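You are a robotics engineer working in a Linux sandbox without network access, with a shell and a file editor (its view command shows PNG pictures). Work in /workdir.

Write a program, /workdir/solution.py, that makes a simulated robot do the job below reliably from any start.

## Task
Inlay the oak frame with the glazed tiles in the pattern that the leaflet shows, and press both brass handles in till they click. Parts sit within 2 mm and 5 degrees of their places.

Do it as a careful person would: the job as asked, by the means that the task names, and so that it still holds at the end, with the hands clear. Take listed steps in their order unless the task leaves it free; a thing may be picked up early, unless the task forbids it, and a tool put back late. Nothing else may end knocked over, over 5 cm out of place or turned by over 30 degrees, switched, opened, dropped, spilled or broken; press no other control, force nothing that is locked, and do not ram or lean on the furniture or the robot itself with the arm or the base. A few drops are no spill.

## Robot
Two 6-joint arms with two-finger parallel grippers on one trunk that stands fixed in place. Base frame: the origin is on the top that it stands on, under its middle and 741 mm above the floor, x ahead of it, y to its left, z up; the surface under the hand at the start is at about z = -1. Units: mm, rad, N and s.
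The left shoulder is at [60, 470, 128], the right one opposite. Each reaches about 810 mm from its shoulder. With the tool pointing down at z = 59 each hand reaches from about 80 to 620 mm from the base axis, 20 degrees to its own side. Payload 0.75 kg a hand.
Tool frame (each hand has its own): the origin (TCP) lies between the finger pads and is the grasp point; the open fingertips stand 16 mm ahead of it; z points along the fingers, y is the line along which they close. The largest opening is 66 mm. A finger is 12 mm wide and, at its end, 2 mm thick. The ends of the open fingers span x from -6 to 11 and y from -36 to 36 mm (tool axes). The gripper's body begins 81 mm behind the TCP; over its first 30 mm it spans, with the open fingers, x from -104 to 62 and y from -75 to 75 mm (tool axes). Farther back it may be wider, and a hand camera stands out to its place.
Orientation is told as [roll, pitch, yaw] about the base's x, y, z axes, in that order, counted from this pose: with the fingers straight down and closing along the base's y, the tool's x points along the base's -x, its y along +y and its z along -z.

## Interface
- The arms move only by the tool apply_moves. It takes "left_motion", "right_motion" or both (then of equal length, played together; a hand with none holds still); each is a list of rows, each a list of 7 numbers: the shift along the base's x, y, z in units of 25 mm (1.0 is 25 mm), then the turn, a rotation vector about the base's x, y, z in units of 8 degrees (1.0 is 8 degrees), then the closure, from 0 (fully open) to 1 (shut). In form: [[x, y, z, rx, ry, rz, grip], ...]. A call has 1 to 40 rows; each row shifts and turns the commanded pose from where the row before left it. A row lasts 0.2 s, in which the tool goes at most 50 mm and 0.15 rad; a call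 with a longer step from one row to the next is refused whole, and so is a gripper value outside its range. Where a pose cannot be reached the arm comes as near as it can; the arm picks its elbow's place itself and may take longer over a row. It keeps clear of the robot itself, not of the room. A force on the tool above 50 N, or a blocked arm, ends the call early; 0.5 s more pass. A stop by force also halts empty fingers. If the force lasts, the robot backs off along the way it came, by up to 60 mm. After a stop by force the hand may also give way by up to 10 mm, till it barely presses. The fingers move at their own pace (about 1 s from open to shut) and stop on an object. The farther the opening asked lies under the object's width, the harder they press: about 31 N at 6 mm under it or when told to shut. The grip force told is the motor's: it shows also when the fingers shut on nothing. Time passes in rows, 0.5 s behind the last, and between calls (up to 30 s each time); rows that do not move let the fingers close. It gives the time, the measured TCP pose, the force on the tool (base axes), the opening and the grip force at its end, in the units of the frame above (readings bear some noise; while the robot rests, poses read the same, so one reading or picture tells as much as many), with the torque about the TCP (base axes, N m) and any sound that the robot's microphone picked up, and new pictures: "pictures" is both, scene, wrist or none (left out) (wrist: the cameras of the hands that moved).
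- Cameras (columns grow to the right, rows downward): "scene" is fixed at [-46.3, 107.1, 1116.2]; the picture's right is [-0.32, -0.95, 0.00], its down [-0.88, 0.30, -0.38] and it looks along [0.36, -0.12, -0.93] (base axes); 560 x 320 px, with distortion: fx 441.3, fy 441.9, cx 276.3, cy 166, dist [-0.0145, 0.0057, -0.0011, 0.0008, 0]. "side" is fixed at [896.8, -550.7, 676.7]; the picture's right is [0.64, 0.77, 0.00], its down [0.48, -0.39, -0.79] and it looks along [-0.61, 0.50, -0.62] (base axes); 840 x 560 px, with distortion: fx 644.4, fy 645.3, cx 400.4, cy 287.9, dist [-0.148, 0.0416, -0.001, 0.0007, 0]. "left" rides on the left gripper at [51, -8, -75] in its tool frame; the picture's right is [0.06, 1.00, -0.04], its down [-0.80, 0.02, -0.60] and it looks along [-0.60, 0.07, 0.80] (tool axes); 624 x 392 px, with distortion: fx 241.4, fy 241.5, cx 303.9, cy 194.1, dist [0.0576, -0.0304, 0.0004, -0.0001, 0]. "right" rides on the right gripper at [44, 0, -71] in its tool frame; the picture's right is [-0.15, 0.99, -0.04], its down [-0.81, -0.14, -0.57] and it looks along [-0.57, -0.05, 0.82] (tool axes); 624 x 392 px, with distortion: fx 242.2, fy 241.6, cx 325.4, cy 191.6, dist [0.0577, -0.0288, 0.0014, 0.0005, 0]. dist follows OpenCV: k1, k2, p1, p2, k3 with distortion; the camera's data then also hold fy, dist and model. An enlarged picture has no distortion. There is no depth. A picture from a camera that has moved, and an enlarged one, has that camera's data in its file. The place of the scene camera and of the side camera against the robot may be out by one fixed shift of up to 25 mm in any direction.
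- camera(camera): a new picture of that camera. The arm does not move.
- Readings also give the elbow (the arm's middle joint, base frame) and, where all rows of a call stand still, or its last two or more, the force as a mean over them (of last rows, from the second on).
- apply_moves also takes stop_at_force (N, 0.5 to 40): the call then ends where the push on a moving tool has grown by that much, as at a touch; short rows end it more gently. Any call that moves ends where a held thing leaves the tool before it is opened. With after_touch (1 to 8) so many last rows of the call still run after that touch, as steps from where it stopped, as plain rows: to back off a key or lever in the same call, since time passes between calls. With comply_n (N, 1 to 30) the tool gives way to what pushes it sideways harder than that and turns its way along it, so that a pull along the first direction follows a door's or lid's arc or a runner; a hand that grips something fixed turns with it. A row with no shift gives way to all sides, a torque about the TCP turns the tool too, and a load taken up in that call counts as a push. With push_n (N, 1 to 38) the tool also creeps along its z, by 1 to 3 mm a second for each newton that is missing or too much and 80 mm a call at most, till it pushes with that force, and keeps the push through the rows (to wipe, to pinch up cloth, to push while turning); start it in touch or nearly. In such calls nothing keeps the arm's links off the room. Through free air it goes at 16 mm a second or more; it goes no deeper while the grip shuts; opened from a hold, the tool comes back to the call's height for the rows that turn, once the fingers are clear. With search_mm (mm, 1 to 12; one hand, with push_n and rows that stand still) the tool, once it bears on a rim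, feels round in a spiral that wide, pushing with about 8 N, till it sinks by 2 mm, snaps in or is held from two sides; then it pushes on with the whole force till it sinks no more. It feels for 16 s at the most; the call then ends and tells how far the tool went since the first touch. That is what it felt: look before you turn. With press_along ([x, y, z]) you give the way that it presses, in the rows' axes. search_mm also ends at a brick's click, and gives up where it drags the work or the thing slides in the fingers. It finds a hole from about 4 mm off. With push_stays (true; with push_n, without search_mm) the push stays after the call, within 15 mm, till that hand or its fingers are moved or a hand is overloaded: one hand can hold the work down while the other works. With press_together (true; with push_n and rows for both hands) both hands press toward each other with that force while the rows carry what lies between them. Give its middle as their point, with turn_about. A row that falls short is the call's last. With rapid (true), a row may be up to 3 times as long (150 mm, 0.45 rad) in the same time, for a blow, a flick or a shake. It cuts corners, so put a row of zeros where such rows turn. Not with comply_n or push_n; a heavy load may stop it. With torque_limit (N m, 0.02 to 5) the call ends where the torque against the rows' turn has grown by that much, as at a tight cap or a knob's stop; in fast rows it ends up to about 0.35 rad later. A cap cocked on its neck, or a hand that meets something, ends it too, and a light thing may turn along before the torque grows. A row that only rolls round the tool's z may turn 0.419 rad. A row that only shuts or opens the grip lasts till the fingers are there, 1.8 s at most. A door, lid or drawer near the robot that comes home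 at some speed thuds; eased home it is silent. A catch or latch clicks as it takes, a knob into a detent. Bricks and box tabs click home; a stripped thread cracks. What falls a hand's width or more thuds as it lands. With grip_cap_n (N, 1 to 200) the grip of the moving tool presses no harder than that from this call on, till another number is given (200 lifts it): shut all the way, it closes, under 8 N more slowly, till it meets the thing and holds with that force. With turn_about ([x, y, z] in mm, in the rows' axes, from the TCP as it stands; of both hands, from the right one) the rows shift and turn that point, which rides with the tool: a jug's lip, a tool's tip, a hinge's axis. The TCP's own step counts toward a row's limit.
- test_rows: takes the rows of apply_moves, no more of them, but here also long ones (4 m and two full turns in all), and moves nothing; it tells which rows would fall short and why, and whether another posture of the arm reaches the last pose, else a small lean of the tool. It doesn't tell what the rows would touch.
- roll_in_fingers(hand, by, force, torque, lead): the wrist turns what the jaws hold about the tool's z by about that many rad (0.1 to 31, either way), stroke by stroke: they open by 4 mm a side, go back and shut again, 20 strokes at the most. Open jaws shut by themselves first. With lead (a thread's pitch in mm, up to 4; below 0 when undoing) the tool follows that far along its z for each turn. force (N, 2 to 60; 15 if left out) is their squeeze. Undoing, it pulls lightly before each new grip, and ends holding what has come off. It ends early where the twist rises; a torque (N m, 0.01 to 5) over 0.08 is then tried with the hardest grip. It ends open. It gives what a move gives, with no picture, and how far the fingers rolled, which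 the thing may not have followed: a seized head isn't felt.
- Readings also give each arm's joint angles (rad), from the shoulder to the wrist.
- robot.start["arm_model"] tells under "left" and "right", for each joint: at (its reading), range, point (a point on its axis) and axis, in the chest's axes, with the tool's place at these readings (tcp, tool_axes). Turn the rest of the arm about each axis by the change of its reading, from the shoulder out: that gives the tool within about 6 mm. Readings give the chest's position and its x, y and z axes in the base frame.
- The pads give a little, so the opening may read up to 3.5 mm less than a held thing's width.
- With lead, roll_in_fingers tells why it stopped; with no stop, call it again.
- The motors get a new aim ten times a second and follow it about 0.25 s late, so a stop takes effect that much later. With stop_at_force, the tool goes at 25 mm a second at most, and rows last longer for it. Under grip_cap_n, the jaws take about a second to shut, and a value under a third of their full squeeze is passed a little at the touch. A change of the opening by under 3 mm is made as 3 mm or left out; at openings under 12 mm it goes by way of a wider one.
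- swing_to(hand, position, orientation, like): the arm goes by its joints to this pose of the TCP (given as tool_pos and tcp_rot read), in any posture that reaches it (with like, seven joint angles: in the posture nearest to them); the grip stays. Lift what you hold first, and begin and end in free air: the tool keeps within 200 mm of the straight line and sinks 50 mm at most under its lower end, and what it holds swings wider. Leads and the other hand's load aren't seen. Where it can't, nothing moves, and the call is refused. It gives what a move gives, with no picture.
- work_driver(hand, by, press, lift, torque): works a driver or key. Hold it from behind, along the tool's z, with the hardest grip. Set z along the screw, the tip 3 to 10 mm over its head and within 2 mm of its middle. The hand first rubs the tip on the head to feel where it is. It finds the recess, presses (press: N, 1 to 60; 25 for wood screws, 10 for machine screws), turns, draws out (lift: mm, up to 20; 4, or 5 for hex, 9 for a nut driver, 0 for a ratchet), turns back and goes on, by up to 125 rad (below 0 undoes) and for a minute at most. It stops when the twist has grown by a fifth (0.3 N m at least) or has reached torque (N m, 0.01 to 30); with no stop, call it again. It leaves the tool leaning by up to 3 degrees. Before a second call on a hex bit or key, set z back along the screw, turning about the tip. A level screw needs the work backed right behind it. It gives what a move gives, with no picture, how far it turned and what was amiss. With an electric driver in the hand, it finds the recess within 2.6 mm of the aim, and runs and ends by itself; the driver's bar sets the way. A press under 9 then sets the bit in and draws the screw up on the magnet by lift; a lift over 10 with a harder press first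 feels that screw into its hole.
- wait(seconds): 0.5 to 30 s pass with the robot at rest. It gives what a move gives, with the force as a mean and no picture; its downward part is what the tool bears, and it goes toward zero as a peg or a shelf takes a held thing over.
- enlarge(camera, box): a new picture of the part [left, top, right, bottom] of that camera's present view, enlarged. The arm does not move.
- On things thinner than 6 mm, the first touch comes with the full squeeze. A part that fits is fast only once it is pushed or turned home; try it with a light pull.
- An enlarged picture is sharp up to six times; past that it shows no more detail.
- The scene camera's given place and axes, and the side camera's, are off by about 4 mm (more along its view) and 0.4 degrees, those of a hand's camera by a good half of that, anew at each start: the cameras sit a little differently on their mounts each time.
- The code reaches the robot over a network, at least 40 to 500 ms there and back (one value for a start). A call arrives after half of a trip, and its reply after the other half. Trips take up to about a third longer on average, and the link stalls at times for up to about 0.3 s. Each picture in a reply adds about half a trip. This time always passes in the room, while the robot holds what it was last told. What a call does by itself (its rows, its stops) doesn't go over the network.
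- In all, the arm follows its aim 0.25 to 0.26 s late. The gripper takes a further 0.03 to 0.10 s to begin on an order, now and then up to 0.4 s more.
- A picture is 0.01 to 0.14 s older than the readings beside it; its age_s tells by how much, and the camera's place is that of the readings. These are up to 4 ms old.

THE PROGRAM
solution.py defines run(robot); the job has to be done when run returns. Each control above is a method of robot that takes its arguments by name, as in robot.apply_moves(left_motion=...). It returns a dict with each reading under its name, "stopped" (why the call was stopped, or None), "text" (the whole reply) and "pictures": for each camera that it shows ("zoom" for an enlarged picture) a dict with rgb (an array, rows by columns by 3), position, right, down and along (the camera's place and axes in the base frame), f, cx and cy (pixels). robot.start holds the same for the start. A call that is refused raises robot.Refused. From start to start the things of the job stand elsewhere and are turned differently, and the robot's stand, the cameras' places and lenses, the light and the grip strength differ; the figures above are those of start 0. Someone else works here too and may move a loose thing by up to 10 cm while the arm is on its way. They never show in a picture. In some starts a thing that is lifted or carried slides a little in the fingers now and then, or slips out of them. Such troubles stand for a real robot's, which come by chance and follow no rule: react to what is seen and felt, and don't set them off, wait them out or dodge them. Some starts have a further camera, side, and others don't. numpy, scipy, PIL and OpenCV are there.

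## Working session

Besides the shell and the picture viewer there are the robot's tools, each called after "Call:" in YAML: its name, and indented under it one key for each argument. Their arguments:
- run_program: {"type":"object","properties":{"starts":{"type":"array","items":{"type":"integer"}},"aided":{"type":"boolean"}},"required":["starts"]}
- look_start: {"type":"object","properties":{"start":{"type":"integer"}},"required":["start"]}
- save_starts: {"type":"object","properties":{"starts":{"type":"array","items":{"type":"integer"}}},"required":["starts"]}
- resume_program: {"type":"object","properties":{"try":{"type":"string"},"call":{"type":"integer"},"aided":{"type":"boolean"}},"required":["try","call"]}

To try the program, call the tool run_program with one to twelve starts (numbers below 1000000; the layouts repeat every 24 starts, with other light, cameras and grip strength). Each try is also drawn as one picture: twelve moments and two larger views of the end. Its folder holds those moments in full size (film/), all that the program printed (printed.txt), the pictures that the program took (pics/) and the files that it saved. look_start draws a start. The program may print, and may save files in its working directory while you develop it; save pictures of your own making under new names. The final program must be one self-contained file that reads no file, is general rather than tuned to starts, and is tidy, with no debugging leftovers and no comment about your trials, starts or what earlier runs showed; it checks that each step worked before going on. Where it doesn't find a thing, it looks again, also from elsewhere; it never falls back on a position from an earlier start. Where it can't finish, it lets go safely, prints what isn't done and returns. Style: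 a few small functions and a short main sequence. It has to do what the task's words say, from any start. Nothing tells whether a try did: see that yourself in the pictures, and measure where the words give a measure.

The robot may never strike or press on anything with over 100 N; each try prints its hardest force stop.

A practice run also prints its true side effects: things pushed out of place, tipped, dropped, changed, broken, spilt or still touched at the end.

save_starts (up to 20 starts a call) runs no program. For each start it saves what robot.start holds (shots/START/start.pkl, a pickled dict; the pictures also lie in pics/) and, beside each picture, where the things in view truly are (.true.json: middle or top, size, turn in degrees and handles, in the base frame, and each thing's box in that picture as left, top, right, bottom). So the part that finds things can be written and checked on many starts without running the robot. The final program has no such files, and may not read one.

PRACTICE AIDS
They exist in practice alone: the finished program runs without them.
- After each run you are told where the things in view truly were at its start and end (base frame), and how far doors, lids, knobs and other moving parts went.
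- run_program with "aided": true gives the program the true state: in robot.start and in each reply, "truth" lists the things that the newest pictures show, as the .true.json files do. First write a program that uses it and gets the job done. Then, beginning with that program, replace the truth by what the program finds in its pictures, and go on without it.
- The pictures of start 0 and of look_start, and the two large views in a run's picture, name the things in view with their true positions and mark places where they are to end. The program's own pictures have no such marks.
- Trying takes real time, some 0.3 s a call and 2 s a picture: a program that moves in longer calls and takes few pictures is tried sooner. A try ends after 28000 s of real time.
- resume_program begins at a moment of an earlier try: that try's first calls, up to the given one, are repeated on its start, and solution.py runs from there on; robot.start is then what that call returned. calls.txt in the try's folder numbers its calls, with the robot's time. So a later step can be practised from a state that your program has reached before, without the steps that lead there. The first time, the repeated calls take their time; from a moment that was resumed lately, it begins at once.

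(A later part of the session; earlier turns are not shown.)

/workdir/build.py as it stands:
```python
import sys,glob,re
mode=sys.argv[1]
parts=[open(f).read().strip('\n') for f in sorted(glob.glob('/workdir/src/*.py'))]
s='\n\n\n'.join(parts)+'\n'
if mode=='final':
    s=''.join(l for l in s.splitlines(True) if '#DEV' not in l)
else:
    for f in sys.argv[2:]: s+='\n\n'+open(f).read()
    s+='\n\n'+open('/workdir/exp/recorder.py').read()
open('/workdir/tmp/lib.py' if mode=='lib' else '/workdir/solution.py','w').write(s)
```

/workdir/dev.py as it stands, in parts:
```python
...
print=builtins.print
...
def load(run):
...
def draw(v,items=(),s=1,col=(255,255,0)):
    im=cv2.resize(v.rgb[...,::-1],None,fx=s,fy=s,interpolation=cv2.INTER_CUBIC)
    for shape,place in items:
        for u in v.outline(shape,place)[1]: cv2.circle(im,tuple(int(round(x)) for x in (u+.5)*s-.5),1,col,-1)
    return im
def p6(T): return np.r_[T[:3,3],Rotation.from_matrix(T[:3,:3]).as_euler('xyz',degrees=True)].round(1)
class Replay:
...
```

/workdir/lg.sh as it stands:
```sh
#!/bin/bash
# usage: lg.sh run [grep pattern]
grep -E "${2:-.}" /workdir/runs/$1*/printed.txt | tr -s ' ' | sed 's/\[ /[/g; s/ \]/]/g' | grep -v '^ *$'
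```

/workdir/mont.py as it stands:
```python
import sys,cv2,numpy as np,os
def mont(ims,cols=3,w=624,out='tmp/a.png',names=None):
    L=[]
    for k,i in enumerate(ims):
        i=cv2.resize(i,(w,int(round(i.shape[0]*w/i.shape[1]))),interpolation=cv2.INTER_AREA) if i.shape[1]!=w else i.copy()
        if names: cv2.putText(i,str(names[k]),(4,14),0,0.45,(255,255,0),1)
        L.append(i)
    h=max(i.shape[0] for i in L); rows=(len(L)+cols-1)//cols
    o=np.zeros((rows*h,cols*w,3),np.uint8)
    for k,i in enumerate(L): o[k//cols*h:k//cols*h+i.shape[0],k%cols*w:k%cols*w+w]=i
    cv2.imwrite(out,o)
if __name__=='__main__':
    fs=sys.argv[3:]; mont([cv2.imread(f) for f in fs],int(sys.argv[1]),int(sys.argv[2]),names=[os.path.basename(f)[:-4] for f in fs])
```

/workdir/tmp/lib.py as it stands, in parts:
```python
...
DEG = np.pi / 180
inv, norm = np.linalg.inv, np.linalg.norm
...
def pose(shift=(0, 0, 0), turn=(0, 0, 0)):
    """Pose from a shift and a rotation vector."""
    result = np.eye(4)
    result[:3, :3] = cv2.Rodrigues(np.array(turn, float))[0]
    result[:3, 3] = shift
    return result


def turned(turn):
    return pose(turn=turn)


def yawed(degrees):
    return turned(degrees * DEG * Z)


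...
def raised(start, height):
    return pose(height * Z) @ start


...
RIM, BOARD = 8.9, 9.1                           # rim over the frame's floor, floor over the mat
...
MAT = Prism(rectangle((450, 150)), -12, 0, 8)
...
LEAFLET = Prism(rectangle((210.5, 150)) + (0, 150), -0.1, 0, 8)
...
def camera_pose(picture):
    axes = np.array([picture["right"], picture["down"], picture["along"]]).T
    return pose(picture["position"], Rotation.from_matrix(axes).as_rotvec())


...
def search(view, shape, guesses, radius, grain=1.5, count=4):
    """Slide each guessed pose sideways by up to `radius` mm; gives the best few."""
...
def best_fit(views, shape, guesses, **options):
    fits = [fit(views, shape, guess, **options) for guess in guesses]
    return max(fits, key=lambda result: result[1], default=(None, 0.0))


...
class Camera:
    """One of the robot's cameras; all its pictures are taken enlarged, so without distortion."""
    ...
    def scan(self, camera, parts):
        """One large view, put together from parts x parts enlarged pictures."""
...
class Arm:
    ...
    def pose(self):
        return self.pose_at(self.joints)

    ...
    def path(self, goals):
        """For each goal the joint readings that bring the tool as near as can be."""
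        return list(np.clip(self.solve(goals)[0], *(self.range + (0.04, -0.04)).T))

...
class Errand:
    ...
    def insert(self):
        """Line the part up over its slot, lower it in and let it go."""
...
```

```bash
cd /workdir && cat src/30_arm.py src/60_plan.py
```

```text
# ---------------------------------------------------------------- the arms

JOINTS = [0, 1, 3, 4, 5, 6]             # the readings that belong to real joints
KINK = 0.196                            # the elbow's reading with the arm stretched
OPEN = 66.0
BODY = [grid((-35, 0, 35), (-75, -38, 0, 38, 75), (-81, -125)),        # rails
        grid((-104, -75, -45), (-25, 0, 25), (-81, -110, -145)),       # bracket
        grid((40, 62), (-22, 22), (-62, -100)),                        # camera
        grid((-40, 40), (-40, 40), (-160, -200, -240))]                # wrist


def fingers(opening):
    """Points on each of the two fingers in the tool frame, for one opening or several."""
    x, y, back = grid((-1, 0, 1), (0, 1), (0, 4, 10, 20, 35, 60)).T
    finger = np.c_[x * (6.3 + 0.21 * back), y * (2 + 0.4 * back), -back] + np.multiply.outer(opening, [Y / 2])
    return [TIP + finger * (1, side, 1) for side in (-1, 1)]


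class Arm:
    """An arm with its camera. Its poses are true ones, corrected by `zero` and `mount`."""

    def __init__(self, robot, name):
        self.robot, self.name, self.side = robot, name, 1 if name == "left" else -1
        model = robot.start["arm_model"][name]
        links = np.diff([model["point"][index] for index in (1, 3, 5)] + [model["tcp"]], axis=0)
        self.shoulder, self.lengths = model["point"][1] + np.round(robot.start["chest position"]), norm(links, axis=1)
        self.signs = np.where([1, 0, 0, 1, 0, 1], np.sign(model["axis"][0][2]), 1)
        self.range = np.array(model["range"])[JOINTS]
        self.range[2, 0] = KINK + 0.05
        self.zero = np.zeros(6)         # true joint angles less their readings
        self.camera, self.snapped = Camera(robot, name), False
        self.read(robot.wait(seconds=0.5))
        self.mount = inv(self.pose) @ camera_pose(self.camera.whole)
        self.opening = self.width
        self.aim = None                 # joint angles of the commanded pose, where known

    def read(self, reply):
        """Take the joint angles from the tool's pose, which is told more finely than they are."""
        turn = Rotation.from_euler("xyz", reply[self.name + "_tcp_rot"]).as_rotvec()
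        self.joints = self.solve(pose(reply[self.name + "_tool_pos"], turn) @ DOWN)[0][0] + self.zero
        self.width = reply[self.name + "_width"]
        self.force = np.array(reply[self.name + "_wrist_force"])
        self.snapped |= any(sound in str(reply.get("heard")) for sound in ("snap", "click"))

    def chain(self, joints):
        """The tool's pose at these true joint angles."""
        (waist, shoulder, elbow, twist, bend, roll), (upper, fore, hand) = joints * self.signs, self.lengths
        return (pose(self.shoulder, waist * Z) @ turned((shoulder + KINK) * Y) @ pose(upper * Z, (elbow - KINK) * Y)
                @ pose(fore * Z, twist * Z) @ turned(bend * Y) @ pose(hand * Z, roll * Z))

    def pose_at(self, joints):
        return self.chain(joints + self.zero)

    @property
    def pose(self):
        return self.pose_at(self.joints)

    def solve(self, goals):
        """For each goal the joint readings that put the tool there, and how far they keep from their limits."""
        goals, (upper, fore, hand) = np.reshape(goals, (-1, 4, 4)), self.lengths
        wrist = goals[:, :3, 3] - hand * goals[:, :3, 2] - self.shoulder
        elbow = np.arccos((((wrist ** 2).sum(1) - upper ** 2 - fore ** 2) / (2 * upper * fore)).clip(-1, 0.992))
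        shoulder = np.arccos(unit(wrist)[:, 2]) - np.arctan2(fore * np.sin(elbow), upper + fore * np.cos(elbow))
        turn = (Rotation.from_euler("ZY", np.c_[heading(wrist.T), shoulder + elbow]).inv().as_matrix() @ goals[:, :3, :3]).T
        joints = np.c_[heading(wrist.T), shoulder - KINK, elbow + KINK, heading(turn[2]), np.arccos(turn[2, 2].clip(-1, 1)),
                       np.arctan2(turn[1, 2], -turn[0, 2])] * self.signs - self.zero
        return joints, np.c_[joints - self.range[:, 0], self.range[:, 1] - joints, joints[:, 4] - 0.2].min(1)

    def reaches(self, goals):
        return self.solve(goals)[1] > 0.15

    def anchor(self):
        """Make the commanded pose known by commanding the pose that the arm has."""
        self.aim = self.joints - self.sag(self.joints)
        tool = self.chain(self.aim)
        angles = Rotation.from_matrix((tool @ DOWN)[:3, :3]).as_euler("xyz")
        self.read(self.robot.swing_to(hand=self.name, position=tool[:3, 3].tolist(), orientation=angles.tolist(),
                                      like=np.insert(self.aim, 2, 0).tolist()))

    def sag(self, joints, way=0):
        """How far weight and friction keep the joints from their aim as they move this way."""
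        (_, upper, fore, twist, bend, _), sin, cos = joints + (0, KINK, joints[1], 0, 0, 0), np.sin, np.cos
        load = 5.7 * sin(upper) + 3.3 * sin(fore)       # N m at the shoulder
        weight = [0, 3 * load, 1 + 7 * sin(fore), -10 * sin(fore) * sin(twist) * sin(bend),
                  6.5 * (cos(fore) * sin(bend) + sin(fore) * cos(twist) * cos(bend)), 0]
        return (weight - way * np.array([2.4, 5 + 1.5 * abs(load), 7.5, 3.3, 4, 3.2])) / 1000

    def rows(self, aims, start):
        tools = [self.chain(joints) for joints in [start, *aims]]
        closure = float(np.clip(1 - self.opening / OPEN, 0, 1))
        return [(between(a, b) / np.repeat([25, 8 * DEG], 3)).tolist() + [closure] for a, b in zip(tools, tools[1:])]

    def send(self, aims):
        """Command these joint aims one after the other."""
        for first in range(0, len(aims), 40):
            batch = aims[first:first + 40]
            reply = self.robot.apply_moves(**{self.name + "_motion": self.rows(batch, self.aim)})
            self.read(reply)
            self.aim = batch[-1]
            if reply["stopped"] or "out of reach" in reply["text"]:
                print([l[:200] for l in reply["text"].split("\n") if "out of reach" in l]) #DEV
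                raise Trouble(f"the {self.name} arm was stopped: {reply['stopped'] or 'out of reach'}")

    def follow(self, path):
        """Take the joints along the path, each aimed so far ahead that it does move."""
        steps = np.diff([self.joints, *path], axis=0)
        ways = np.sign(steps) * (abs(steps) > 3e-4)
        taut = [self.joints - self.sag(self.joints, 0.6 * ways[0])] * (len(path) > 1)
        self.send(self.paced(taut + [joints - self.sag(joints, way) for joints, way in zip(path, ways)]))
        if abs(self.joints - path[-1]).max() > 0.12:
            raise Trouble(f"the {self.name} arm fell short")

    def paced(self, aims):
        """The aims with long steps divided into rows, and without the steps too small for the arm to notice."""
        result = [self.aim]
        for aim in aims:
            change = between(self.chain(result[-1]), self.chain(aim))
            steps = int(max(norm(change[:3]) / 46, norm(change[3:]) / 0.146) + 0.992)
            result += list(np.linspace(result[-1], aim, steps + 1)[1:])
        return result[1:]

    def path(self, goals):
        """For each goal the joint readings that bring the tool as near as can be."""
        return list(np.clip(self.solve(goals)[0], *(self.range + (0.04, -0.04)).T))

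    def straight(self, start, goal, stride=25.0):
        """Joint path along a straight line, `stride` mm a row."""
        change = between(start, goal)
        steps = int(max(norm(change[:3]) / stride, norm(change[3:]) / 0.12)) + 1
        return self.path([moved(start, change * (step + 1) / steps) for step in range(steps)])

    def move(self, goal, stride=10.0):
        self.follow(self.straight(self.pose, goal, stride))

    def route(self, goal, height):
        """Joint path up to `height` at least, across with the wrist on a straight line, and down to the goal."""
        start, end = ends = [raised(tool, max(0, height - tool[2, 3])) for tool in (self.pose, goal)]
        first, last = self.path(ends)
        tools = [self.pose_at(joints) for joints in np.linspace(first, last, 7)]
        swing = 6 * max(norm(between(a, b)[3:]) for a, b in zip(tools, tools[1:]))
        tools = []
        for share in np.linspace(0, 1, int(max(norm((end - start)[:3, 3]) / 40, swing / 0.135)) + 2)[1:]:
            tool, blend = self.pose_at(first + share * (last - first)), start + share * (end - start)
            wrist = (blend[:3, 3] - self.lengths[2] * blend[:3, 2] - self.shoulder)[:2]
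            wrist += unit(wrist) * max(0, 230 - norm(wrist)) * np.sin(share * np.pi)
            tool[:3, 3] = *(self.shoulder[:2] + wrist + self.lengths[2] * tool[:2, 2]), blend[2, 3]
            tools.append(tool)
        return (self.straight(self.pose, start) * int(height > self.pose[2, 3]) + self.path(tools)
                + self.straight(end, goal) * int(height > goal[2, 3]))

    def travel(self, goal, height):
        self.follow(self.route(goal, height))

    def settle(self, goal, within, tries, points=TIP + grid((-20, 20), (-20, 20), [0])):
        """Bring these points of the tool to rest where they are at the goal, by the wrist alone if that will do."""
        def miss(tool):
            gaps = carry(tool, points) - carry(goal, points)
            return max(norm(gaps[:, :2], axis=1).max() / within, abs(gaps[:, 2]).max() / (within + 0.6))

        extra = np.zeros(6)
        for _ in range(tries):
            if miss(self.pose) < 1:
                break
            error, before = between(np.eye(4), inv(self.pose) @ goal), self.joints
            swing = np.cross(Z, error[:3]) / self.lengths[2] + error[5] * Z
            swung = self.pose @ pose(-self.lengths[2] * Z, swing) @ pose(self.lengths[2] * Z)
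            change = self.path([swung if miss(swung) < 0.85 and before[4] > 0.5 else goal])[0] - before
            change *= abs(change) > 0.001
            self.send(self.paced([before + change + extra - self.sag(before, 0.9 * np.sign(change))]))
            extra = np.clip(extra + 0.2 * (before + change - self.joints), -0.008, 0.008)

    def yielding(self, force):
        """How far the joints have to be aimed beyond where they are for the tool to push with this force."""
        levers = [(self.pose_at(self.joints + turn) - self.pose)[:3, 3] for turn in np.eye(6) / 1000]
        return np.array([3, 3, 3, 8, 8, 0]) / 1000 * (levers @ force)

    def grip(self, opening):
        """Open or shut the fingers to this opening and wait till they are there."""
        self.opening = opening
        self.send([self.aim] * 2)

    def look(self, points=None, margin=0.0):
        return self.masked(self.camera.look(self.pose @ self.mount, points, margin))

    def masked(self, view, pieces=()):
        for piece in [*fingers(self.width), *pieces]:
            view.hide(carry(self.pose, np.vstack([piece + shift for shift in grid(*[(-0.7, 0.7)] * 3)])))
        return view

    def park(self):
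        spot = pose((190, self.side * 680, 200), self.side * Z) @ DOWN
        if norm(between(self.pose, spot)[:3]) > 30:
            self.travel(spot, 150)
# ---------------------------------------------------------------- choosing arm, grasp and way

Plan = namedtuple("Plan", "arm grasp aside width goal slot")    # no slot: the goal is a stop on the way


def room(obstacles, tools, pieces):
    """For each tool pose, how far these pieces of the hand keep from the obstacles."""
    points = np.concatenate(pieces, axis=-2)
    placed = points @ np.swapaxes(tools[..., :3, :3], -1, -2) + tools[..., None, :3, 3]
    return (clearance(obstacles, placed, 24.0) - 0.05 * (TIP[2] - points[..., 2]).clip(0)).min(-1)


def allowed(arm, tools, opening):
    """For each tool pose, whether the robot will take it to be clear of itself; it goes by the poses commanded."""
    opening = np.broadcast_to(opening, len(tools))
    result = ROBOT.distance(tools[:, :3, 3]) > 100
    if not result.all():
        commanded = np.array([arm.chain(joints - arm.sag(joints)) for joints in arm.solve(tools[~result])[0]])
        result[~result] = room([ROBOT], commanded, fingers(opening[~result])) > 3
    return result


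def strain(arms, obstacles, tools, opening):
    """For each arm and tool pose, how awkward it is; infinite where it can't be had."""
    tilt, opening = np.arccos(-tools[:, 2, 2].clip(-1, 1)), np.broadcast_to(opening, len(tools))
    costs = []
    for arm in arms:
        joints, margins = arm.solve(tools)
        fine = (margins > 0.15) & arm.reaches(raised(tools, 55)) & (tilt < 66 * DEG)
        if fine.any():
            fine[fine] = (allowed(arm, tools[fine], opening[fine])
                          & (room(obstacles, tools[fine], BODY + [piece - 45 * Z for piece in BODY[1::2]]) > 2)
                          & (room([ROBOT], tools[fine], fingers(opening[fine])) > 2))
        cost = (tilt / 0.45) ** 2 + 0.4 / margins.clip(0.1) + 0.1 * joints[:, 5] ** 2
        costs.append(np.where(fine, cost + np.tanh(abs(joints - arm.joints).max(1)), np.inf))
    return np.array(costs)


def pick_costs(arms, obstacles, shape, place, onward=0):
    """For each arm and grasp the cost of picking the part up there and going on, and for each grasp its best shift."""
    tools, costs = place @ shape.grasps, np.tile(shape.costs, (2, 1)) + onward
    some = np.isfinite(costs).any(0)
    if some.any():
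        costs[:, some] += strain(arms, obstacles, tools[some], shape.widths[some] + 10)
        costs[:, some] += np.where([arm.reaches(tools[some] @ pose(-45 * Z)) for arm in arms], 0, np.inf)
    some, best = np.isfinite(costs).any(0), np.zeros(len(tools), int)
    shifts = grid([0], (0, -3, 3), shape.depth * np.array([0, -0.25, -0.5, -0.8]))
    if some.any():
        gaps = np.array([room(obstacles, tools[some] @ pose(shift), fingers(shape.widths[some] + 10)) for shift in shifts])
        extras = np.where(gaps > 0.3, 0.7 * (3 - gaps).clip(0), np.inf) + abs(shifts) @ [[0], [0.4], [1.2]]
        costs[:, some] += extras.min(0)
        best[some] = extras.argmin(0)
    return costs, shifts[best]


def put_costs(arms, obstacles, shape, place):
    """For each arm and grasp the cost of setting the part down there."""
    tools = raised(place, 11) @ shape.grasps
    costs = strain(arms, obstacles, place @ shape.grasps, shape.widths + 10)
    some = np.isfinite(costs).any(0)
    if some.any():
        costs[:, some] += np.where(room(obstacles, tools[some], fingers(shape.widths[some] + 6)) > 0.5, 0, np.inf)
    return costs


def stops(bench, thing):
    """Where a part may be set down on its way, the last stop first."""
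    shape, frame = thing.shape, bench.frame.place
    spots = [*grid([120], (0, -70, 70), [0]), *carry(frame, grid((-220, 220), (-40, 40), [0]))]
    for kinds in (shape.attitudes[0], shape.attitudes[0] + shape.tipped(48)):
        yield [resting(shape, yawed(yaw) @ kind, bench.under(spot))
               for spot, kind, yaw in product(spots, kinds, range(0, 360, 45))]


def easiest(arms, obstacles, spots, opening):
    """The arm and tool pose that bring the fingertips to one of the spots with least strain, near the first if it can be."""
    tools, _, costs = pinches([(spot, 0, norm((spot - spots[0])[:, 3]) / 2) for spot in spots])
    costs = costs + strain(arms, obstacles, tools, opening)
    if costs.min() == np.inf:
        raise Trouble(f"no hand gets to {spots[0][:3, 3].round()}")
    arm, tool = np.unravel_index(costs.argmin(), costs.shape)
    return arms[arm], tools[tool]


def plan_move(arms, bench, thing, slots, failures):
    """The next move that brings the part to one of the slots, by as few stops as can be, if there is one."""
    shape, obstacles = thing.shape, bench.obstacles(but=thing)
    others = bench.furniture + bench.laid() + [other for other in bench.loose if other is not thing]
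    picks, shifts = pick_costs(arms, obstacles, shape, thing.place)
    if picks.min() == np.inf:
        return None
    picks += 2 * max(0, failures - 1) * np.random.default_rng(failures).random(picks.shape)
    onward = np.full(picks.shape, np.inf)
    for stage, places in enumerate(chain([map(bench.place, slots)], stops(bench, thing))):
        goals, costs = [], [np.full(picks.shape, np.inf)]
        for index, place in enumerate(places):
            part = Thing(shape, place)
            if stage == 0 or clearance(others, np.vstack([part.corners, part.core])).min() > 10:
                rest = pick_costs(arms, obstacles, shape, place, onward)[0].min() if stage else 0
                for twin in shape.twins * int(rest < np.inf):
                    goals.append((place @ twin, None if stage else slots[index]))
                    costs.append(put_costs(arms, obstacles, shape, place @ twin) + rest)
        totals = costs + picks
        goal, arm, grasp = np.unravel_index(totals.argmin(), totals.shape)
        if totals.min() < np.inf:
            print('  plan', stage, arms[arm].name, 'cost', totals.min().round(1), 'pick', p6(thing.place @ shape.grasps[grasp] @ DOWN), shifts[grasp], 'put', p6(goals[goal - 1][0] @ shape.grasps[grasp] @ DOWN)) #DEV
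            return Plan(arms[arm], shape.grasps[grasp] @ pose(shifts[grasp]), shifts[grasp, 1], shape.widths[grasp], *goals[goal - 1])
        onward = np.minimum(onward, np.min(costs, axis=0))
    return None


def way_out(bench, thing):
    """The free slide along the ground that gives the part most room."""
    steps = np.arange(0, 101, 4)
    shifts = np.multiply.outer(steps, ring(0 * Z, 1, 72)[:, :3])
    gaps = clearance(bench.obstacles(but=thing), thing.rim * (1, 1, 0) + thing.middle * Z + shifts[:, :, None]).min(2)
    free = np.minimum.accumulate(gaps) > min(gaps[0, 0], 3) - 1.5
    others = [other for other in bench.loose + [bench.frame] if other is not thing]
    gain = sum(clearance(things, thing.middle + shifts, most) for things, most in ((bench.furniture, 75.0), (others, 50.0)))
    return shifts.reshape(-1, 3)[((gain - 0.1 * abs(steps[:, None] - 25)) * free).argmax()]
```

```bash
cd /workdir && cat dev.py | head -120; cat exp/t_survey.py; for s in 72 73 75 80 81 85; do echo == $s; ./lg.sh 020_start$s 'TROUBLE|Not done|All tiles|real' | cut -c1-170; done
```

```text
import os,sys,glob,json,pickle,cv2,numpy as np
os.system('cd /workdir && python3 build.py lib')
exec(open('/workdir/tmp/lib.py').read())
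print=builtins.print
from mont import mont
def load(run):
    d=glob.glob('/workdir/runs/%s*'%run)[0]
    start,rec,keep=pickle.load(open(d+'/rec.pkl','rb'))
    zs=sorted(glob.glob(d+'/pics/*zoom.png'),key=lambda f:int(os.path.basename(f).split('_')[0]))
    metas=[r[2]['pictures']['zoom'] for r in rec if isinstance(r[2],dict) and 'zoom' in r[2].get('pictures',{})]
    def view(k):
        m=dict(k.get('meta') or metas[k['n']]); m['rgb']=cv2.imread(zs[k['n']])[...,::-1].copy() if k.get('jpg') is None else cv2.imdecode(k['jpg'],1)
        v=View(m,k['camera']); v.clear=cv2.imdecode(k['clear'],0); return v
    return start,rec,keep,view
def draw(v,items=(),s=1,col=(255,255,0)):
    im=cv2.resize(v.rgb[...,::-1],None,fx=s,fy=s,interpolation=cv2.INTER_CUBIC)
    for shape,place in items:
        for u in v.outline(shape,place)[1]: cv2.circle(im,tuple(int(round(x)) for x in (u+.5)*s-.5),1,col,-1)
    return im
def p6(T): return np.r_[T[:3,3],Rotation.from_matrix(T[:3,:3]).as_euler('xyz',degrees=True)].round(1)
class Replay:
    class Refused(Exception): pass
    def __init__(s,run):
        d=glob.glob('/workdir/runs/%s*'%run)[0]; s.start,s.rec,s.keep=pickle.load(open(d+'/rec.pkl','rb')); s.i=0
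        s.zs=sorted(glob.glob(d+'/pics/*zoom.png'),key=lambda f:int(os.path.basename(f).split('_')[0]))
    def __getattr__(s,name):
        def call(**kw):
            while s.rec[s.i][0]!=name: s.i+=1
            r=s.rec[s.i][2]; s.i+=1
            if 'zoom' in r.get('pictures',{}): z=r['pictures']['zoom']; z['rgb']=cv2.imread(s.zs[z['n']])[...,::-1].copy()
            return r
        return call
def undist(w,camera,s=1.5):
    H,W=w['rgb'].shape[:2]
    m1,m2=cv2.initUndistortRectifyMap(np.array([[w['f'],0,w['cx']-.5],[0,w['fy'],w['cy']-.5],[0,0,1]]),np.array(w['dist']),None,np.array([[w['f']*s,0,w['cx']*s-.5],[0,w['f']*s,w['cy']*s-.5],[0,0,1]]),(int(W*s),int(H*s)),cv2.CV_32FC1)
    return View(dict(rgb=cv2.remap(w['rgb'],m1,m2,cv2.INTER_CUBIC),f=w['f']*s,cx=w['cx']*s,cy=w['cy']*s),camera)
def toolpose(r,h): return pose(r[h+'_tool_pos'],Rotation.from_euler('xyz',r[h+'_tcp_rot']).as_rotvec())@DOWN
def topview(v,z,x=(-60,760),y=(-620,620),s=1.):
    xs=np.arange(x[1],x[0],-1/s); ys=np.arange(y[1],y[0],-1/s)
    P=np.stack([*np.meshgrid(xs,ys,indexing='ij'),np.full((len(xs),len(ys)),z)],-1)
    return cv2.remap(v.rgb[...,::-1].copy(),v.pixels(P).astype(np.float32),None,cv2.INTER_LINEAR)
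SH={getattr(s,'name','strip'):s for s in (SQUARE,LARGE,SMALL,HANDLE,STRIP)}
def shots(run,lo,hi,r=60,w=400):
    """crops with overlays of the kept close views between two call numbers; r>100 shows the wide views instead"""
    st,rec,K,view=load(run); ims=[];names=[]
    for i,k in enumerate(K):
        if not lo<=k['call']<=hi or k['camera'] is None: continue
        v=view(k)
        if 'shape' not in k:
            if r>100 and 'frame' in k: c=v if k['tag']=='wide' else v.crop(k['frame'][:3,3],r); ims.append(draw(c,[(FRAME,k['frame'])]*(k['tag']=='wide'),w/c.size[0])); names.append('%d %s'%(k['call'],k['tag']))
            continue
        sh=SH[k['shape']]
        if k['tag']=='close':
            m=[q for q in K[i:i+3] if q['tag']=='measure']; pl=m[0]['place'] if m else k['part']
        else: pl=k['place']
        c=v.crop(carry(pl,sh.middle),r); s=w/c.size[0]; im=draw(c,[(sh,pl)],s)
        ims.append(im[:w]); names.append('%d %s'%(k['call'],k['tag']))
    return ims,names
def state(run,call):
    """arms and bench as of the last stock-taking before this call"""
    st,rec,K,view=load(run); R=Replay(run); arms=[Arm(R,'left'),Arm(R,'right')]
    r=[q[2] for q in rec[:call] if isinstance(q[2],dict) and 'left_tool_pos' in q[2]][-1]
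    for a in arms: a.zero,a.mount=K[0]['arms'][a.name]; a.read(r)
    scans=[k for k in K if k['tag']=='scan' and k['call']<=call]
    b=Bench(K[0]['frame'],view(scans[0])); b.frame.place=scans[-1]['frame']
    for s,f in zip(b.slots,[k for k in K if 'filled' in k and k['call']<=call][-1]['filled']): s.filled=f
    for n,p,t,s in [k for k in K if k['tag']=='stock' and k['call']<=call][-1]['loose']:
        b.loose.append(Thing(SH[n],p)); b.loose[-1].tint=t; b.loose[-1].score=s
    return arms,b
import sys; sys.path.insert(0,"/workdir")
from dev import *
import dev
from multiprocessing import Pool
def go(run):
    run,_,call=run.partition(':')
    st,rec,K,view=load(run); fr=K[0]['frame']; S=[k for k in K if k['tag']=='scan']; k=[k for k in S if k['call']>=int(call or 0)][0]; v=view(k); t=time.time()
    n=[0]; r0=recognise
    def spy(*a): n[0]+=1; return r0(*a)
    dev.recognise=spy
    b=Bench(fr,view(S[0]))
    for s,f in zip(b.slots,k.get('filled',[])): s.filled=f
    b.renew(v); b.survey(v); dev.recognise=r0
    O=lambda L:[f"{(t_.colour[0]+t_.shape.name[:2]) if t_.shape is not STRIP else 'st'}{round(t_.score*100)}"+('/%d'%(np.arccos(t_.place[2,2])/DEG) if t_.place[2,2]<.99 else '') for t_ in L]; o=O([t for t in b.loose if t.score<.9 or t.shape is HANDLE])
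    print(run[-3:],n[0],'%.0fs'%(time.time()-t),len(b.loose),[getattr(s,'name','strip') for s in b.missing()],' '.join(sorted(o,key=lambda s:s[1:3]+s[0])),'| DOUBT',' '.join(sorted(set(O([r for r in b.doubtful if r.score>.65])))))
    v.clear[:]=1; v.rgb=draw(v,[(t.shape,t.place) for t in b.loose],col=(255,0,255))[...,::-1]
    return topview(v,fr[2,3],(20,620),(-600,600),.8)
runs=sys.argv[1:]
if len(runs)==1: dev.VERBOSE=1
cv2.setNumThreads(1)
with Pool(2) as p: ims=p.map(go,runs)
mont(ims[:6],min(2,len(ims)),960)
if ims[6:]: mont(ims[6:12],2,960,'tmp/b.png')
== 72
[468] TROUBLE a large triangle is not where it was seen ['approach', 'draw_out', 'look_over', 'inspect']
[602] TROUBLE the large triangle was lost from sight ['pick', 'look_again', 'track']
[857] TROUBLE the frame is not where it was ['insert', 'align', 'measure', 'frame_views', 'correction']
[1323] All tiles are laid and both handles are in.
[1324] real 1689 cpu 121
== 73
[732] TROUBLE a small triangle is not where it was seen ['approach', 'inspect']
[780] TROUBLE the frame is not where it was ['insert', 'align', 'measure', 'frame_views', 'correction']
[1171] All tiles are laid and both handles are in.
[1172] real 1266 cpu 110
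== 75
[182] TROUBLE the square was lost from sight ['pick', 'look_again', 'track']
[791] TROUBLE the left arm was stopped: stopped in row 6 (left hand): the held thing left the tool; the commanded ['insert', 'bring', 'go', 'follow', 'send']
[1246] TROUBLE the frame is not where it was ['insert', 'measure', 'frame_views', 'correction']
[1304] TROUBLE the frame is not where it was ['insert', 'align', 'measure', 'frame_views', 'correction']
[1438] All tiles are laid and both handles are in.
[1439] real 1716 cpu 178
== 80
[910] TROUBLE the handle was not gripped well ['pick']
[947] TROUBLE the handle was not gripped well ['pick']
[1162] All tiles are laid and both handles are in.
[1163] real 1381 cpu 139
== 81
[1142] All tiles are laid and both handles are in.
[1143] real 1378 cpu 82
== 85
[566] TROUBLE the left arm was stopped: stopped in row 24 (left hand): the held thing left the tool; the commanded ['insert', 'bring', 'go', 'follow', 'send']
[688] TROUBLE a large triangle is not where it was seen ['approach', 'draw_out', 'look_over', 'inspect']
[903] TROUBLE the large triangle could not be lined up ['insert', 'align']
[1053] TROUBLE the frame is not where it was ['insert', 'align', 'measure', 'frame_views', 'correction']
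[1161] TROUBLE the large triangle was not gripped well ['pick']
[1546] TROUBLE the frame is not where it was ['insert', 'align', 'measure', 'frame_views', 'correction']
[1819] All tiles are laid and both handles are in.
[1820] real 3370 cpu 507
```

```bash
cd /workdir && cat build.py; ls runs/020_start77 runs/020_start77/film; cat > exp/t_bench.py <<'E'
import sys; sys.path.insert(0,"/workdir")
from dev import *
def scanview(run):
    R=Replay(run); k=[k for k in R.keep if k['tag']=='cal'][0]
    while not (R.rec[R.i][0]=='camera' and R.rec[R.i][1]['camera']=='scene'): R.i+=1
    c=Camera(R,'scene'); R.i=k['call']-17
    return k['frame'],c.scan(k['frame']@inv(k['seen'])@camera_pose(c.whole),4)
if __name__=='__main__':
  ims=[]
  for run in sys.argv[1:]:
    frame,view=scanview(run)
    guesses = [raised(frame, -BOARD) @ yawed(yaw) for yaw in np.arange(-8, 8.1, 0.5)]
    mat, found = best_fit([view], MAT, search(view, MAT, guesses, 120, 2.5), reach=8, spread=(20, 20, 0.01, 1e-4, 1e-4, DEG))
    guesses = [mat @ pose((0, -175, MAT.bottom)) @ yawed(yaw) @ turned(60 * DEG * X) for yaw in range(170, 191)]
    leaflet, shown = best_fit([view], LEAFLET, search(view, LEAFLET, guesses, 100, 2.5), reach=10, spread=(20, 20, 0.1, DEG, DEG, 3 * DEG))
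    print(run,round(found,2),round(shown,2),p6(inv(frame)@mat),p6(inv(mat)@leaflet))
    ims.append(draw(view,[(MAT,mat),(LEAFLET,leaflet)],.42,(255,0,255)))
  mont(ims[:2],2,940)
E
python3 exp/t_bench.py 020_start77 020_start91 020_start72 020_start73 020_start75 020_start80 020_start81 020_start85
```

```text
import sys,glob,re
mode=sys.argv[1]
parts=[open(f).read().strip('\n') for f in sorted(glob.glob('/workdir/src/*.py'))]
s='\n\n\n'.join(parts)+'\n'
if mode=='final':
    s=''.join(l for l in s.splitlines(True) if '#DEV' not in l)
else:
    for f in sys.argv[2:]: s+='\n\n'+open(f).read()
    s+='\n\n'+open('/workdir/exp/recorder.py').read()
open('/workdir/tmp/lib.py' if mode=='lib' else '/workdir/solution.py','w').write(s)
runs/020_start77:
calls.txt
film
film.png
pics
printed.txt
rec.pkl
solution.py

runs/020_start77/film:
00_0s.png
01_14s.png
02_33s.png
03_60s.png
04_81s.png
05_95s.png
06_110s.png
07_136s.png
08_165s.png
09_192s.png
10_233s.png
11_262s.png
020_start77 0.44 0.34 [  1.  -39.4  -9.1   0.    0.   -0. ] [   0.5 -174.5  -12.    59.     0.3 -179.8]
020_start91 0.65 0.33 [  1.3 -39.7  -9.1  -0.   -0.   -0. ] [   2.5 -177.8  -12.    59.2   -0.4 -179.8]
020_start72 0.44 0.55 [ -1.4 -40.4  -9.1   0.   -0.    0. ] [   3.5 -180.1  -12.    59.2   -0.5 -179.8]
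020_start73 0.51 0.77 [  1.4 -39.6  -9.1   0.    0.    0.1] [  30.6 -188.4  -12.    59.2    0.1  179.4]
020_start75 0.41 0.66 [ -1.3 -39.9  -9.1   0.   -0.   -0. ] [  -5.  -185.8  -12.    58.5   -0.5 -179.4]
020_start80 0.52 0.49 [  1.8 -39.8  -9.1   0.    0.   -0. ] [  -0.9 -176.1  -12.    58.5   -0.3  179.8]
020_start81 0.46 0.69 [ -1.2 -39.8  -9.1   0.   -0.    0. ] [  -3.  -179.7  -12.    58.8   -0.4  178.8]
020_start85 0.42 0.55 [ -1.2 -39.8  -9.1   0.    0.    0.1] [  21.3 -175.   -12.    58.8    0.4 -179.2]
```

View /workdir/tmp/a.png

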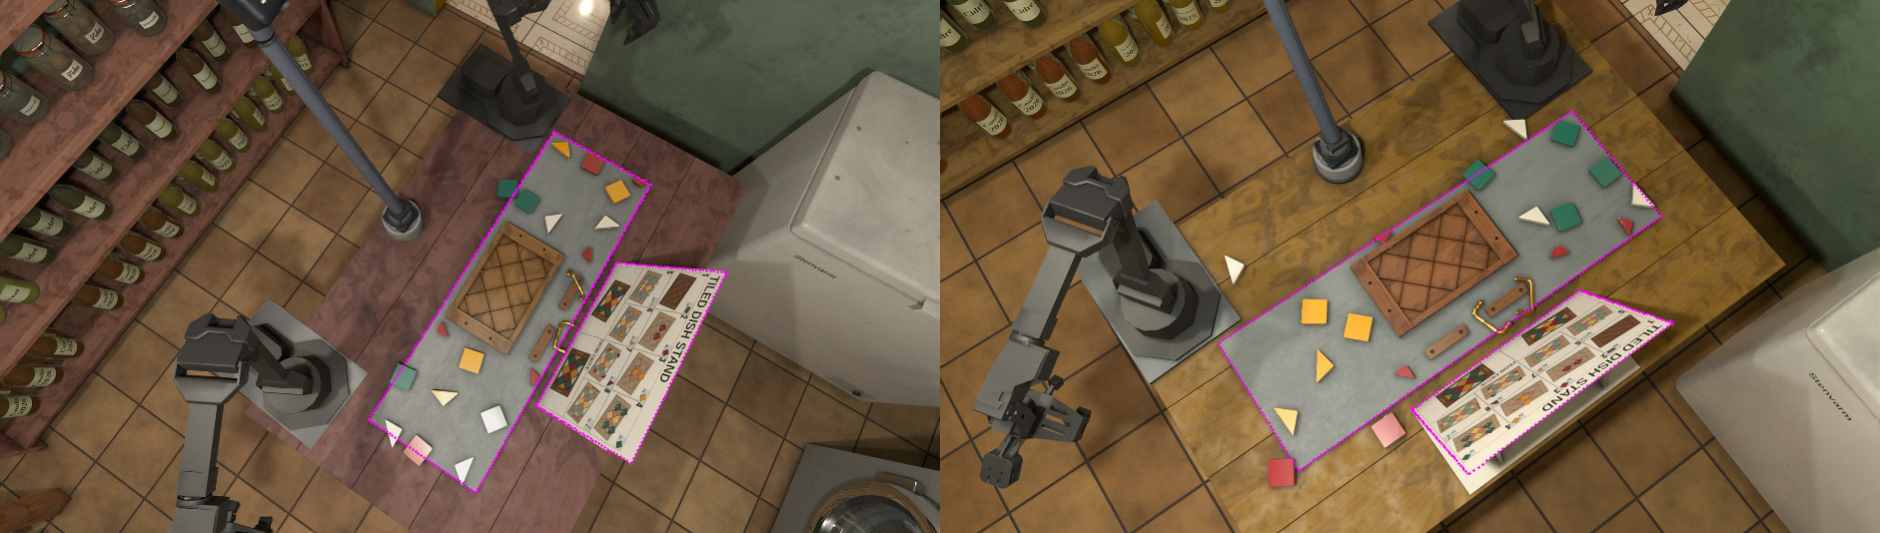

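```bash
cd /workdir && cat mont.py; cat > ends.py <<'E'
import sys
from dev import *
# last wide views (both hands) + scene end view of each run
ims=[];names=[]
for run in sys.argv[1:]:
    st,rec,K,view=load(run); W=[k for k in K if k['tag']=='wide'][-2:]
    for k in W:
        v=view(k); ims.append(v.rgb[...,::-1]); names.append(run[4:])
mont(ims,4,470,labels=names) if 'labels' in mont.__code__.co_varnames else mont(ims,4,470)
E
python3 ends.py 020_start72 020_start73 020_start75 020_start80 020_start81 020_start85; for s in 72 73 75 80 81 85; do ./lg.sh 020_start$s 'CHECK' | tail -20 | awk '{print}' | sed 's/.*CHECK //; s/ at \[[^]]*\]//' | awk -F'[][]' '{printf "%s| ", $2}'; echo; done
```

```text
import sys,cv2,numpy as np,os
def mont(ims,cols=3,w=624,out='tmp/a.png',names=None):
    L=[]
    for k,i in enumerate(ims):
        i=cv2.resize(i,(w,int(round(i.shape[0]*w/i.shape[1]))),interpolation=cv2.INTER_AREA) if i.shape[1]!=w else i.copy()
        if names: cv2.putText(i,str(names[k]),(4,14),0,0.45,(255,255,0),1)
        L.append(i)
    h=max(i.shape[0] for i in L); rows=(len(L)+cols-1)//cols
    o=np.zeros((rows*h,cols*w,3),np.uint8)
    for k,i in enumerate(L): o[k//cols*h:k//cols*h+i.shape[0],k%cols*w:k%cols*w+w]=i
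    cv2.imwrite(out,o)
if __name__=='__main__':
    fs=sys.argv[3:]; mont([cv2.imread(f) for f in fs],int(sys.argv[1]),int(sys.argv[2]),names=[os.path.basename(f)[:-4] for f in fs])
0.6 0.2| 0.4 0.3| 0.7 0.2| 0.5 0.2| 0.6 0.3| 0.6 0.2| 1.2 0.4| 1. 0.4| 0.3 0.7| 0.9 0.6| 1.2 0.7| 1. 0.7| 1. 0.6| 1.4 0.6| 1. 0.8| 0.9 0.4| 1.1 0.5| 1.1 0.5| 0.7 0.3| 0.8 0.1| 
0.7 0.3| 0.4 0.3| 0.4 0.2| 0.7 0.2| 0.4 0.3| 0.5 0.3| 0.6 0.3| 0.5 0.4| 0.3 0.7| 1.2 0.7| 0.4 0.8| 0.6 0.8| 0.7 0.7| 1.2 0.7| 0.4 0.6| 1. 0.6| 0.9 0.2| 0.5 0.6| 1.2 0.4| 1.6 0.3| 
0.4 0.3| 0.7 0.2| 0.8 0.2| 0.8 0.2| 0.8 0.3| 0.6 0.3| 1. 0.3| 0.5 0.4| 0.3 0.5| 0.7 0.4| 0.9 0.5| 0.7 0.5| 1. 0.4| 0.9 0.5| 0.7 0.4| 1.3 0.5| 0.3 0.4| 0.7 0.3| 0.8 0.3| 0.8 0.1| 
0.9 0.3| 1.1 0.2| 0.7 0.3| 0.9 0.3| 0.8 0.4| 1.1 0.2| 0.6 0.5| 1. 0.4| 1.3 0.8| 0.8 0.7| 0.9 0.7| 0.8 0.7| 0.5 0.6| 1.7 0.1| 0.6 0.6| 0.6 0.6| 1. 0.5| 1. 0.8| 0.7 0.7| 0.8 0.3| 
0.5 0.3| 0.3 0.2| 0.4 0.2| 0.5 0.2| 0.3 0.3| 0.8 0.3| 0.7 0.3| 0.9 0.4| 0.5 0.8| 0.4 0.7| 1. 0.7| 0.8 0.8| 1.4 0.7| 1.5 0.7| 1. 0.5| 0.4 0.6| 1.3 0.5| 0.8 0.5| 0.9 0.4| 1.7 0.5| 
0.8 0.3| 0.7 0.3| 0.9 0.2| 0.8 0.2| 0.9 0.3| 0.8 0.2| 0.3 0.3| 0.7 0.1| 0.6 0.6| 0.4 0.5| 0.3 0.5| 0.6 0.4| 0.7 0.5| 1.1 0.6| 0.7 0.4| 0.8 0.3| 0.8 0.4| 0.5 0.5| 0.7 0.3| 1.2 0.2| 
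```

View /workdir/tmp/a.png

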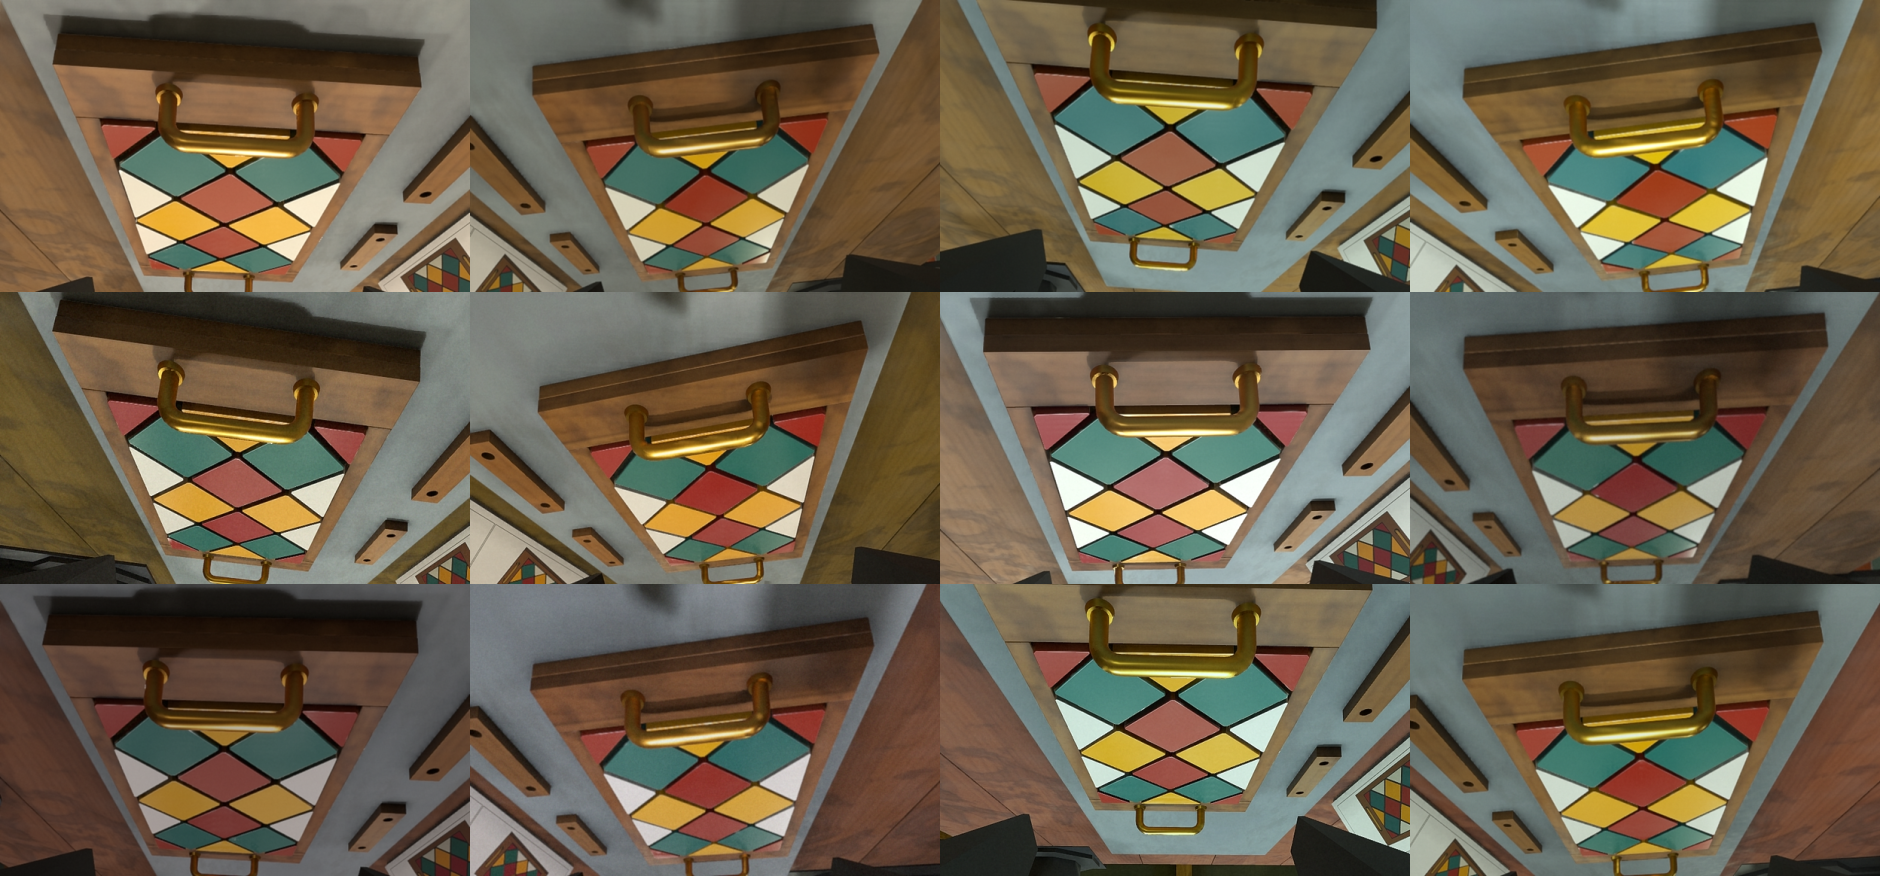

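```bash
cd /workdir && cat > heard.py <<'E'
import sys,glob,pickle
for run in sys.argv[1:]:
  for d in sorted(glob.glob('/workdir/runs/%s*'%run)):
    st,rec,K=pickle.load(open(d+'/rec.pkl','rb'))
    print(d[-8:],[(i,str(r[2]['heard'])[:60]) for i,r in enumerate(rec) if isinstance(r[2],dict) and r[2].get('heard')])
E
python3 heard.py 020; for s in 72 73 75 80 81 85; do ./lg.sh 020_start$s 'press.*True|SEAT brass' | cut -c1-110; done
```

```text
_start72 [(1200, 'snap'), (1296, 'snap')]
_start73 [(1053, 'snap'), (1144, 'snap')]
_start75 [(1185, 'snap'), (1411, 'snap')]
_start77 []
_start80 [(1061, 'snap'), (1135, 'snap')]
_start81 [(1054, 'snap'), (1115, 'snap')]
_start85 [(1731, 'snap'), (1792, 'snap')]
_start91 []
[1190] SEAT brass handle at [-133. 0.] 2.25 2.27 [-0.2 -0.3 1.3 0.2 1.4 -2.7] F0.92 [-0.5 -0.8 0.2]|F0.94 [-1.
[1201] press 22 [-1.7 -1.7 21.] [0.1 -0.6 -1.1 0.2 -0.1 -0.] 36.1 True
[1209] SEAT brass handle at [-133. 0.] 0.41 0.43 [-0.3 0.1 0.4 0.1 -0.1 -0.3] F0.97 [-0.4 -0.2 0.]|F0.99 [-0.8
[1283] SEAT brass handle at [133. 0.] 2.17 1.73 [0.7 -1.1 1.2 -3.6 0.2 0.8] F0.80 [-0. -0.1 0.8]|F0.99 [-0.8 -
[1297] press 30 [-1.6 1.2 31.7] [-0.2 0.2 -1.4 0.2 -0.2 0.2] 36.3 True
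[1305] SEAT brass handle at [133. 0.] 0.53 0.31 [-0. 0.2 0.1 -0.1 -0.3 -0.4] F0.99 [0.3 -1.1 0.4]|F0.99 [-0.9 
[1046] SEAT brass handle at [133. 0.] 0.91 1.54 [0. 0.1 1.5 -0.3 0. 1.] F0.67 [0.1 -0.4 0.]|F0.99 [-1.1 -0. -0
[1054] press 6 [-1.1 0.6 10.8] [0.1 0.6 -1. -0. -0.1 -0.] 35.6 True
[1062] SEAT brass handle at [133. 0.] 0.68 0.2 [0.2 0.2 0.1 -0.2 0.2 0.5] F0.97 [0. 0. -0.1]|F0.85 [-3.3 -0.5 
[1138] SEAT brass handle at [-133. 0.] 2.83 1.56 [-0.2 1. 1.4 0.3 0.1 -2.6] F0.86 [0.5 -0.8 1.2]|F0.99 [-1. 0.
[1145] press 6 [-1.1 -2.6 10.] [0.1 -0.4 -0.9 -0. -0.1 -0.3] 35.6 True
[1153] SEAT brass handle at [-133. 0.] 0.73 0.09 [-0.2 -0.1 0.1 0.1 0. -0.8] F0.97 [0.4 0.4 0.1]|F0.80 [-3.4 0
[1178] SEAT brass handle at [133. 0.] 0.53 1.42 [0.1 0. 1.4 -0.2 -0.1 0.7] F0.78 [0.5 -0.5 -0.6]|F0.99 [-1. -0
[1186] press 6 [-2.4 5. 11.2] [0.1 0.2 -1. 0.1 0. -0.] 35.9 True
[1194] SEAT brass handle at [133. 0.] 0.64 0.36 [0.1 0.3 0.2 -0.2 -0.2 0.4] F0.99 [-0.5 0.3 -0.1]|F0.99 [0. 0.
[1402] SEAT brass handle at [-133. 0.] 3.18 1.84 [-0.3 1.4 1.3 2.3 0.5 -2.2] F0.96 [0.4 0.1 1.]|F0.99 [-0.1 0.
[1412] press 10 [0.7 0.6 18.] [0.1 -0.8 -1. 0.2 0.2 0.2] 35.9 True
[1420] SEAT brass handle at [-133. 0.] 0.49 0.2 [-0.2 -0.1 0.1 0.1 -0.1 -0.4] F0.98 [0.2 0.6 0.]|F0.99 [-0.6 0
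[1054] SEAT brass handle at [133. 0.] 0.48 1.48 [0.2 -0. 1.3 -0.4 0.2 0.4] F0.35 [-0.4 -0. -0.1]|F0.99 [0.1 -0
[1062] press 10 [-0.1 0.1 11.2] [-0.1 0.4 -1. 0.1 0.1 0.1] 35.6 True
[1070] SEAT brass handle at [133. 0.] 0.7 0.3 [-0.5 0.2 -0.3 -0.1 -0. 0.3] F0.98 [-0.1 -0.2 0.1]|F0.99 [-0.8 -
[1127] SEAT brass handle at [-133. 0.] 0.8 1.33 [-0.4 -0.6 1.3 -0.2 0.1 -0.1] F0.54 [0. -0.4 0.2]|F0.99 [-0.8 
[1136] press 14 [0. -0.4 17.3] [0.3 0.2 -1. -0. -0.1 0.1] 35.6 True
[1144] SEAT brass handle at [-133. 0.] 0.51 0.18 [-0.3 -0.1 0.1 0.2 -0. -0.3] F0.96 [0.4 -0. 0.]|F0.99 [-1.4 0
[1047] SEAT brass handle at [-133. 0.] 0.93 1.5 [-0.5 -0.1 1.4 0.2 -0.1 0.8] F0.93 [0.6 -0.4 0.2]|F0.99 [-0.5 
[1055] press 6 [0.6 0.4 10.1] [0. -0.2 -1.2 -0. -0. -0.] 35.6 True
[1063] SEAT brass handle at [-133. 0.] 0.53 0.31 [-0.1 -0.1 0.2 0.2 -0.1 0.5] F0.97 [0.1 0.4 0.3]|F0.99 [-0.9 
[1107] SEAT brass handle at [133. 0.] 1.17 1.54 [-0. 0.3 1.4 -0.6 0.1 0.9] F0.86 [-1.3 -0.2 0.8]|F0.99 [-0.1 -
[1116] press 6 [0.2 -0.2 10.1] [0.4 0.4 -1.1 -0. 0. 0.1] 35.6 True
[1124] SEAT brass handle at [133. 0.] 0.4 0.36 [0.1 0.2 0.3 -0.2 -0.1 -0.2] F0.98 [-0.4 -0.4 -0.2]|F0.99 [-0.3
[1725] SEAT brass handle at [133. 0.] 0.62 1.34 [0.2 0.4 1.3 -0.1 0. -0.2] F0.87 [-0.5 -0.4 -0.2]|F0.99 [-0.4 
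[1732] press 6 [-1.5 3.5 12.] [-0. -0.2 -1.1 0.1 0.1 0.1] 36.0 True
[1740] SEAT brass handle at [133. 0.] 0.88 0.07 [0.2 0.3 -0.1 0.1 -0. -0.7] F0.99 [-0.9 0.1 -2.6]|F0.99 [-0.7 
[1785] SEAT brass handle at [-133. 0.] 0.35 1.42 [0.2 0.1 1.4 0.4 -0. -0.2] F0.66 [-0.1 -0.7 0.2]|F1.00 [-0.2 
[1793] press 10 [-2.2 -2.7 15.] [0.1 0.3 -1.1 0. 0.1 0.1] 36.0 True
[1801] SEAT brass handle at [-133. 0.] 0.31 0.09 [-0.1 -0.2 0.1 0.1 -0. 0.1] F0.98 [0.3 0.4 0.3]|F0.93 [-1.9 0
```

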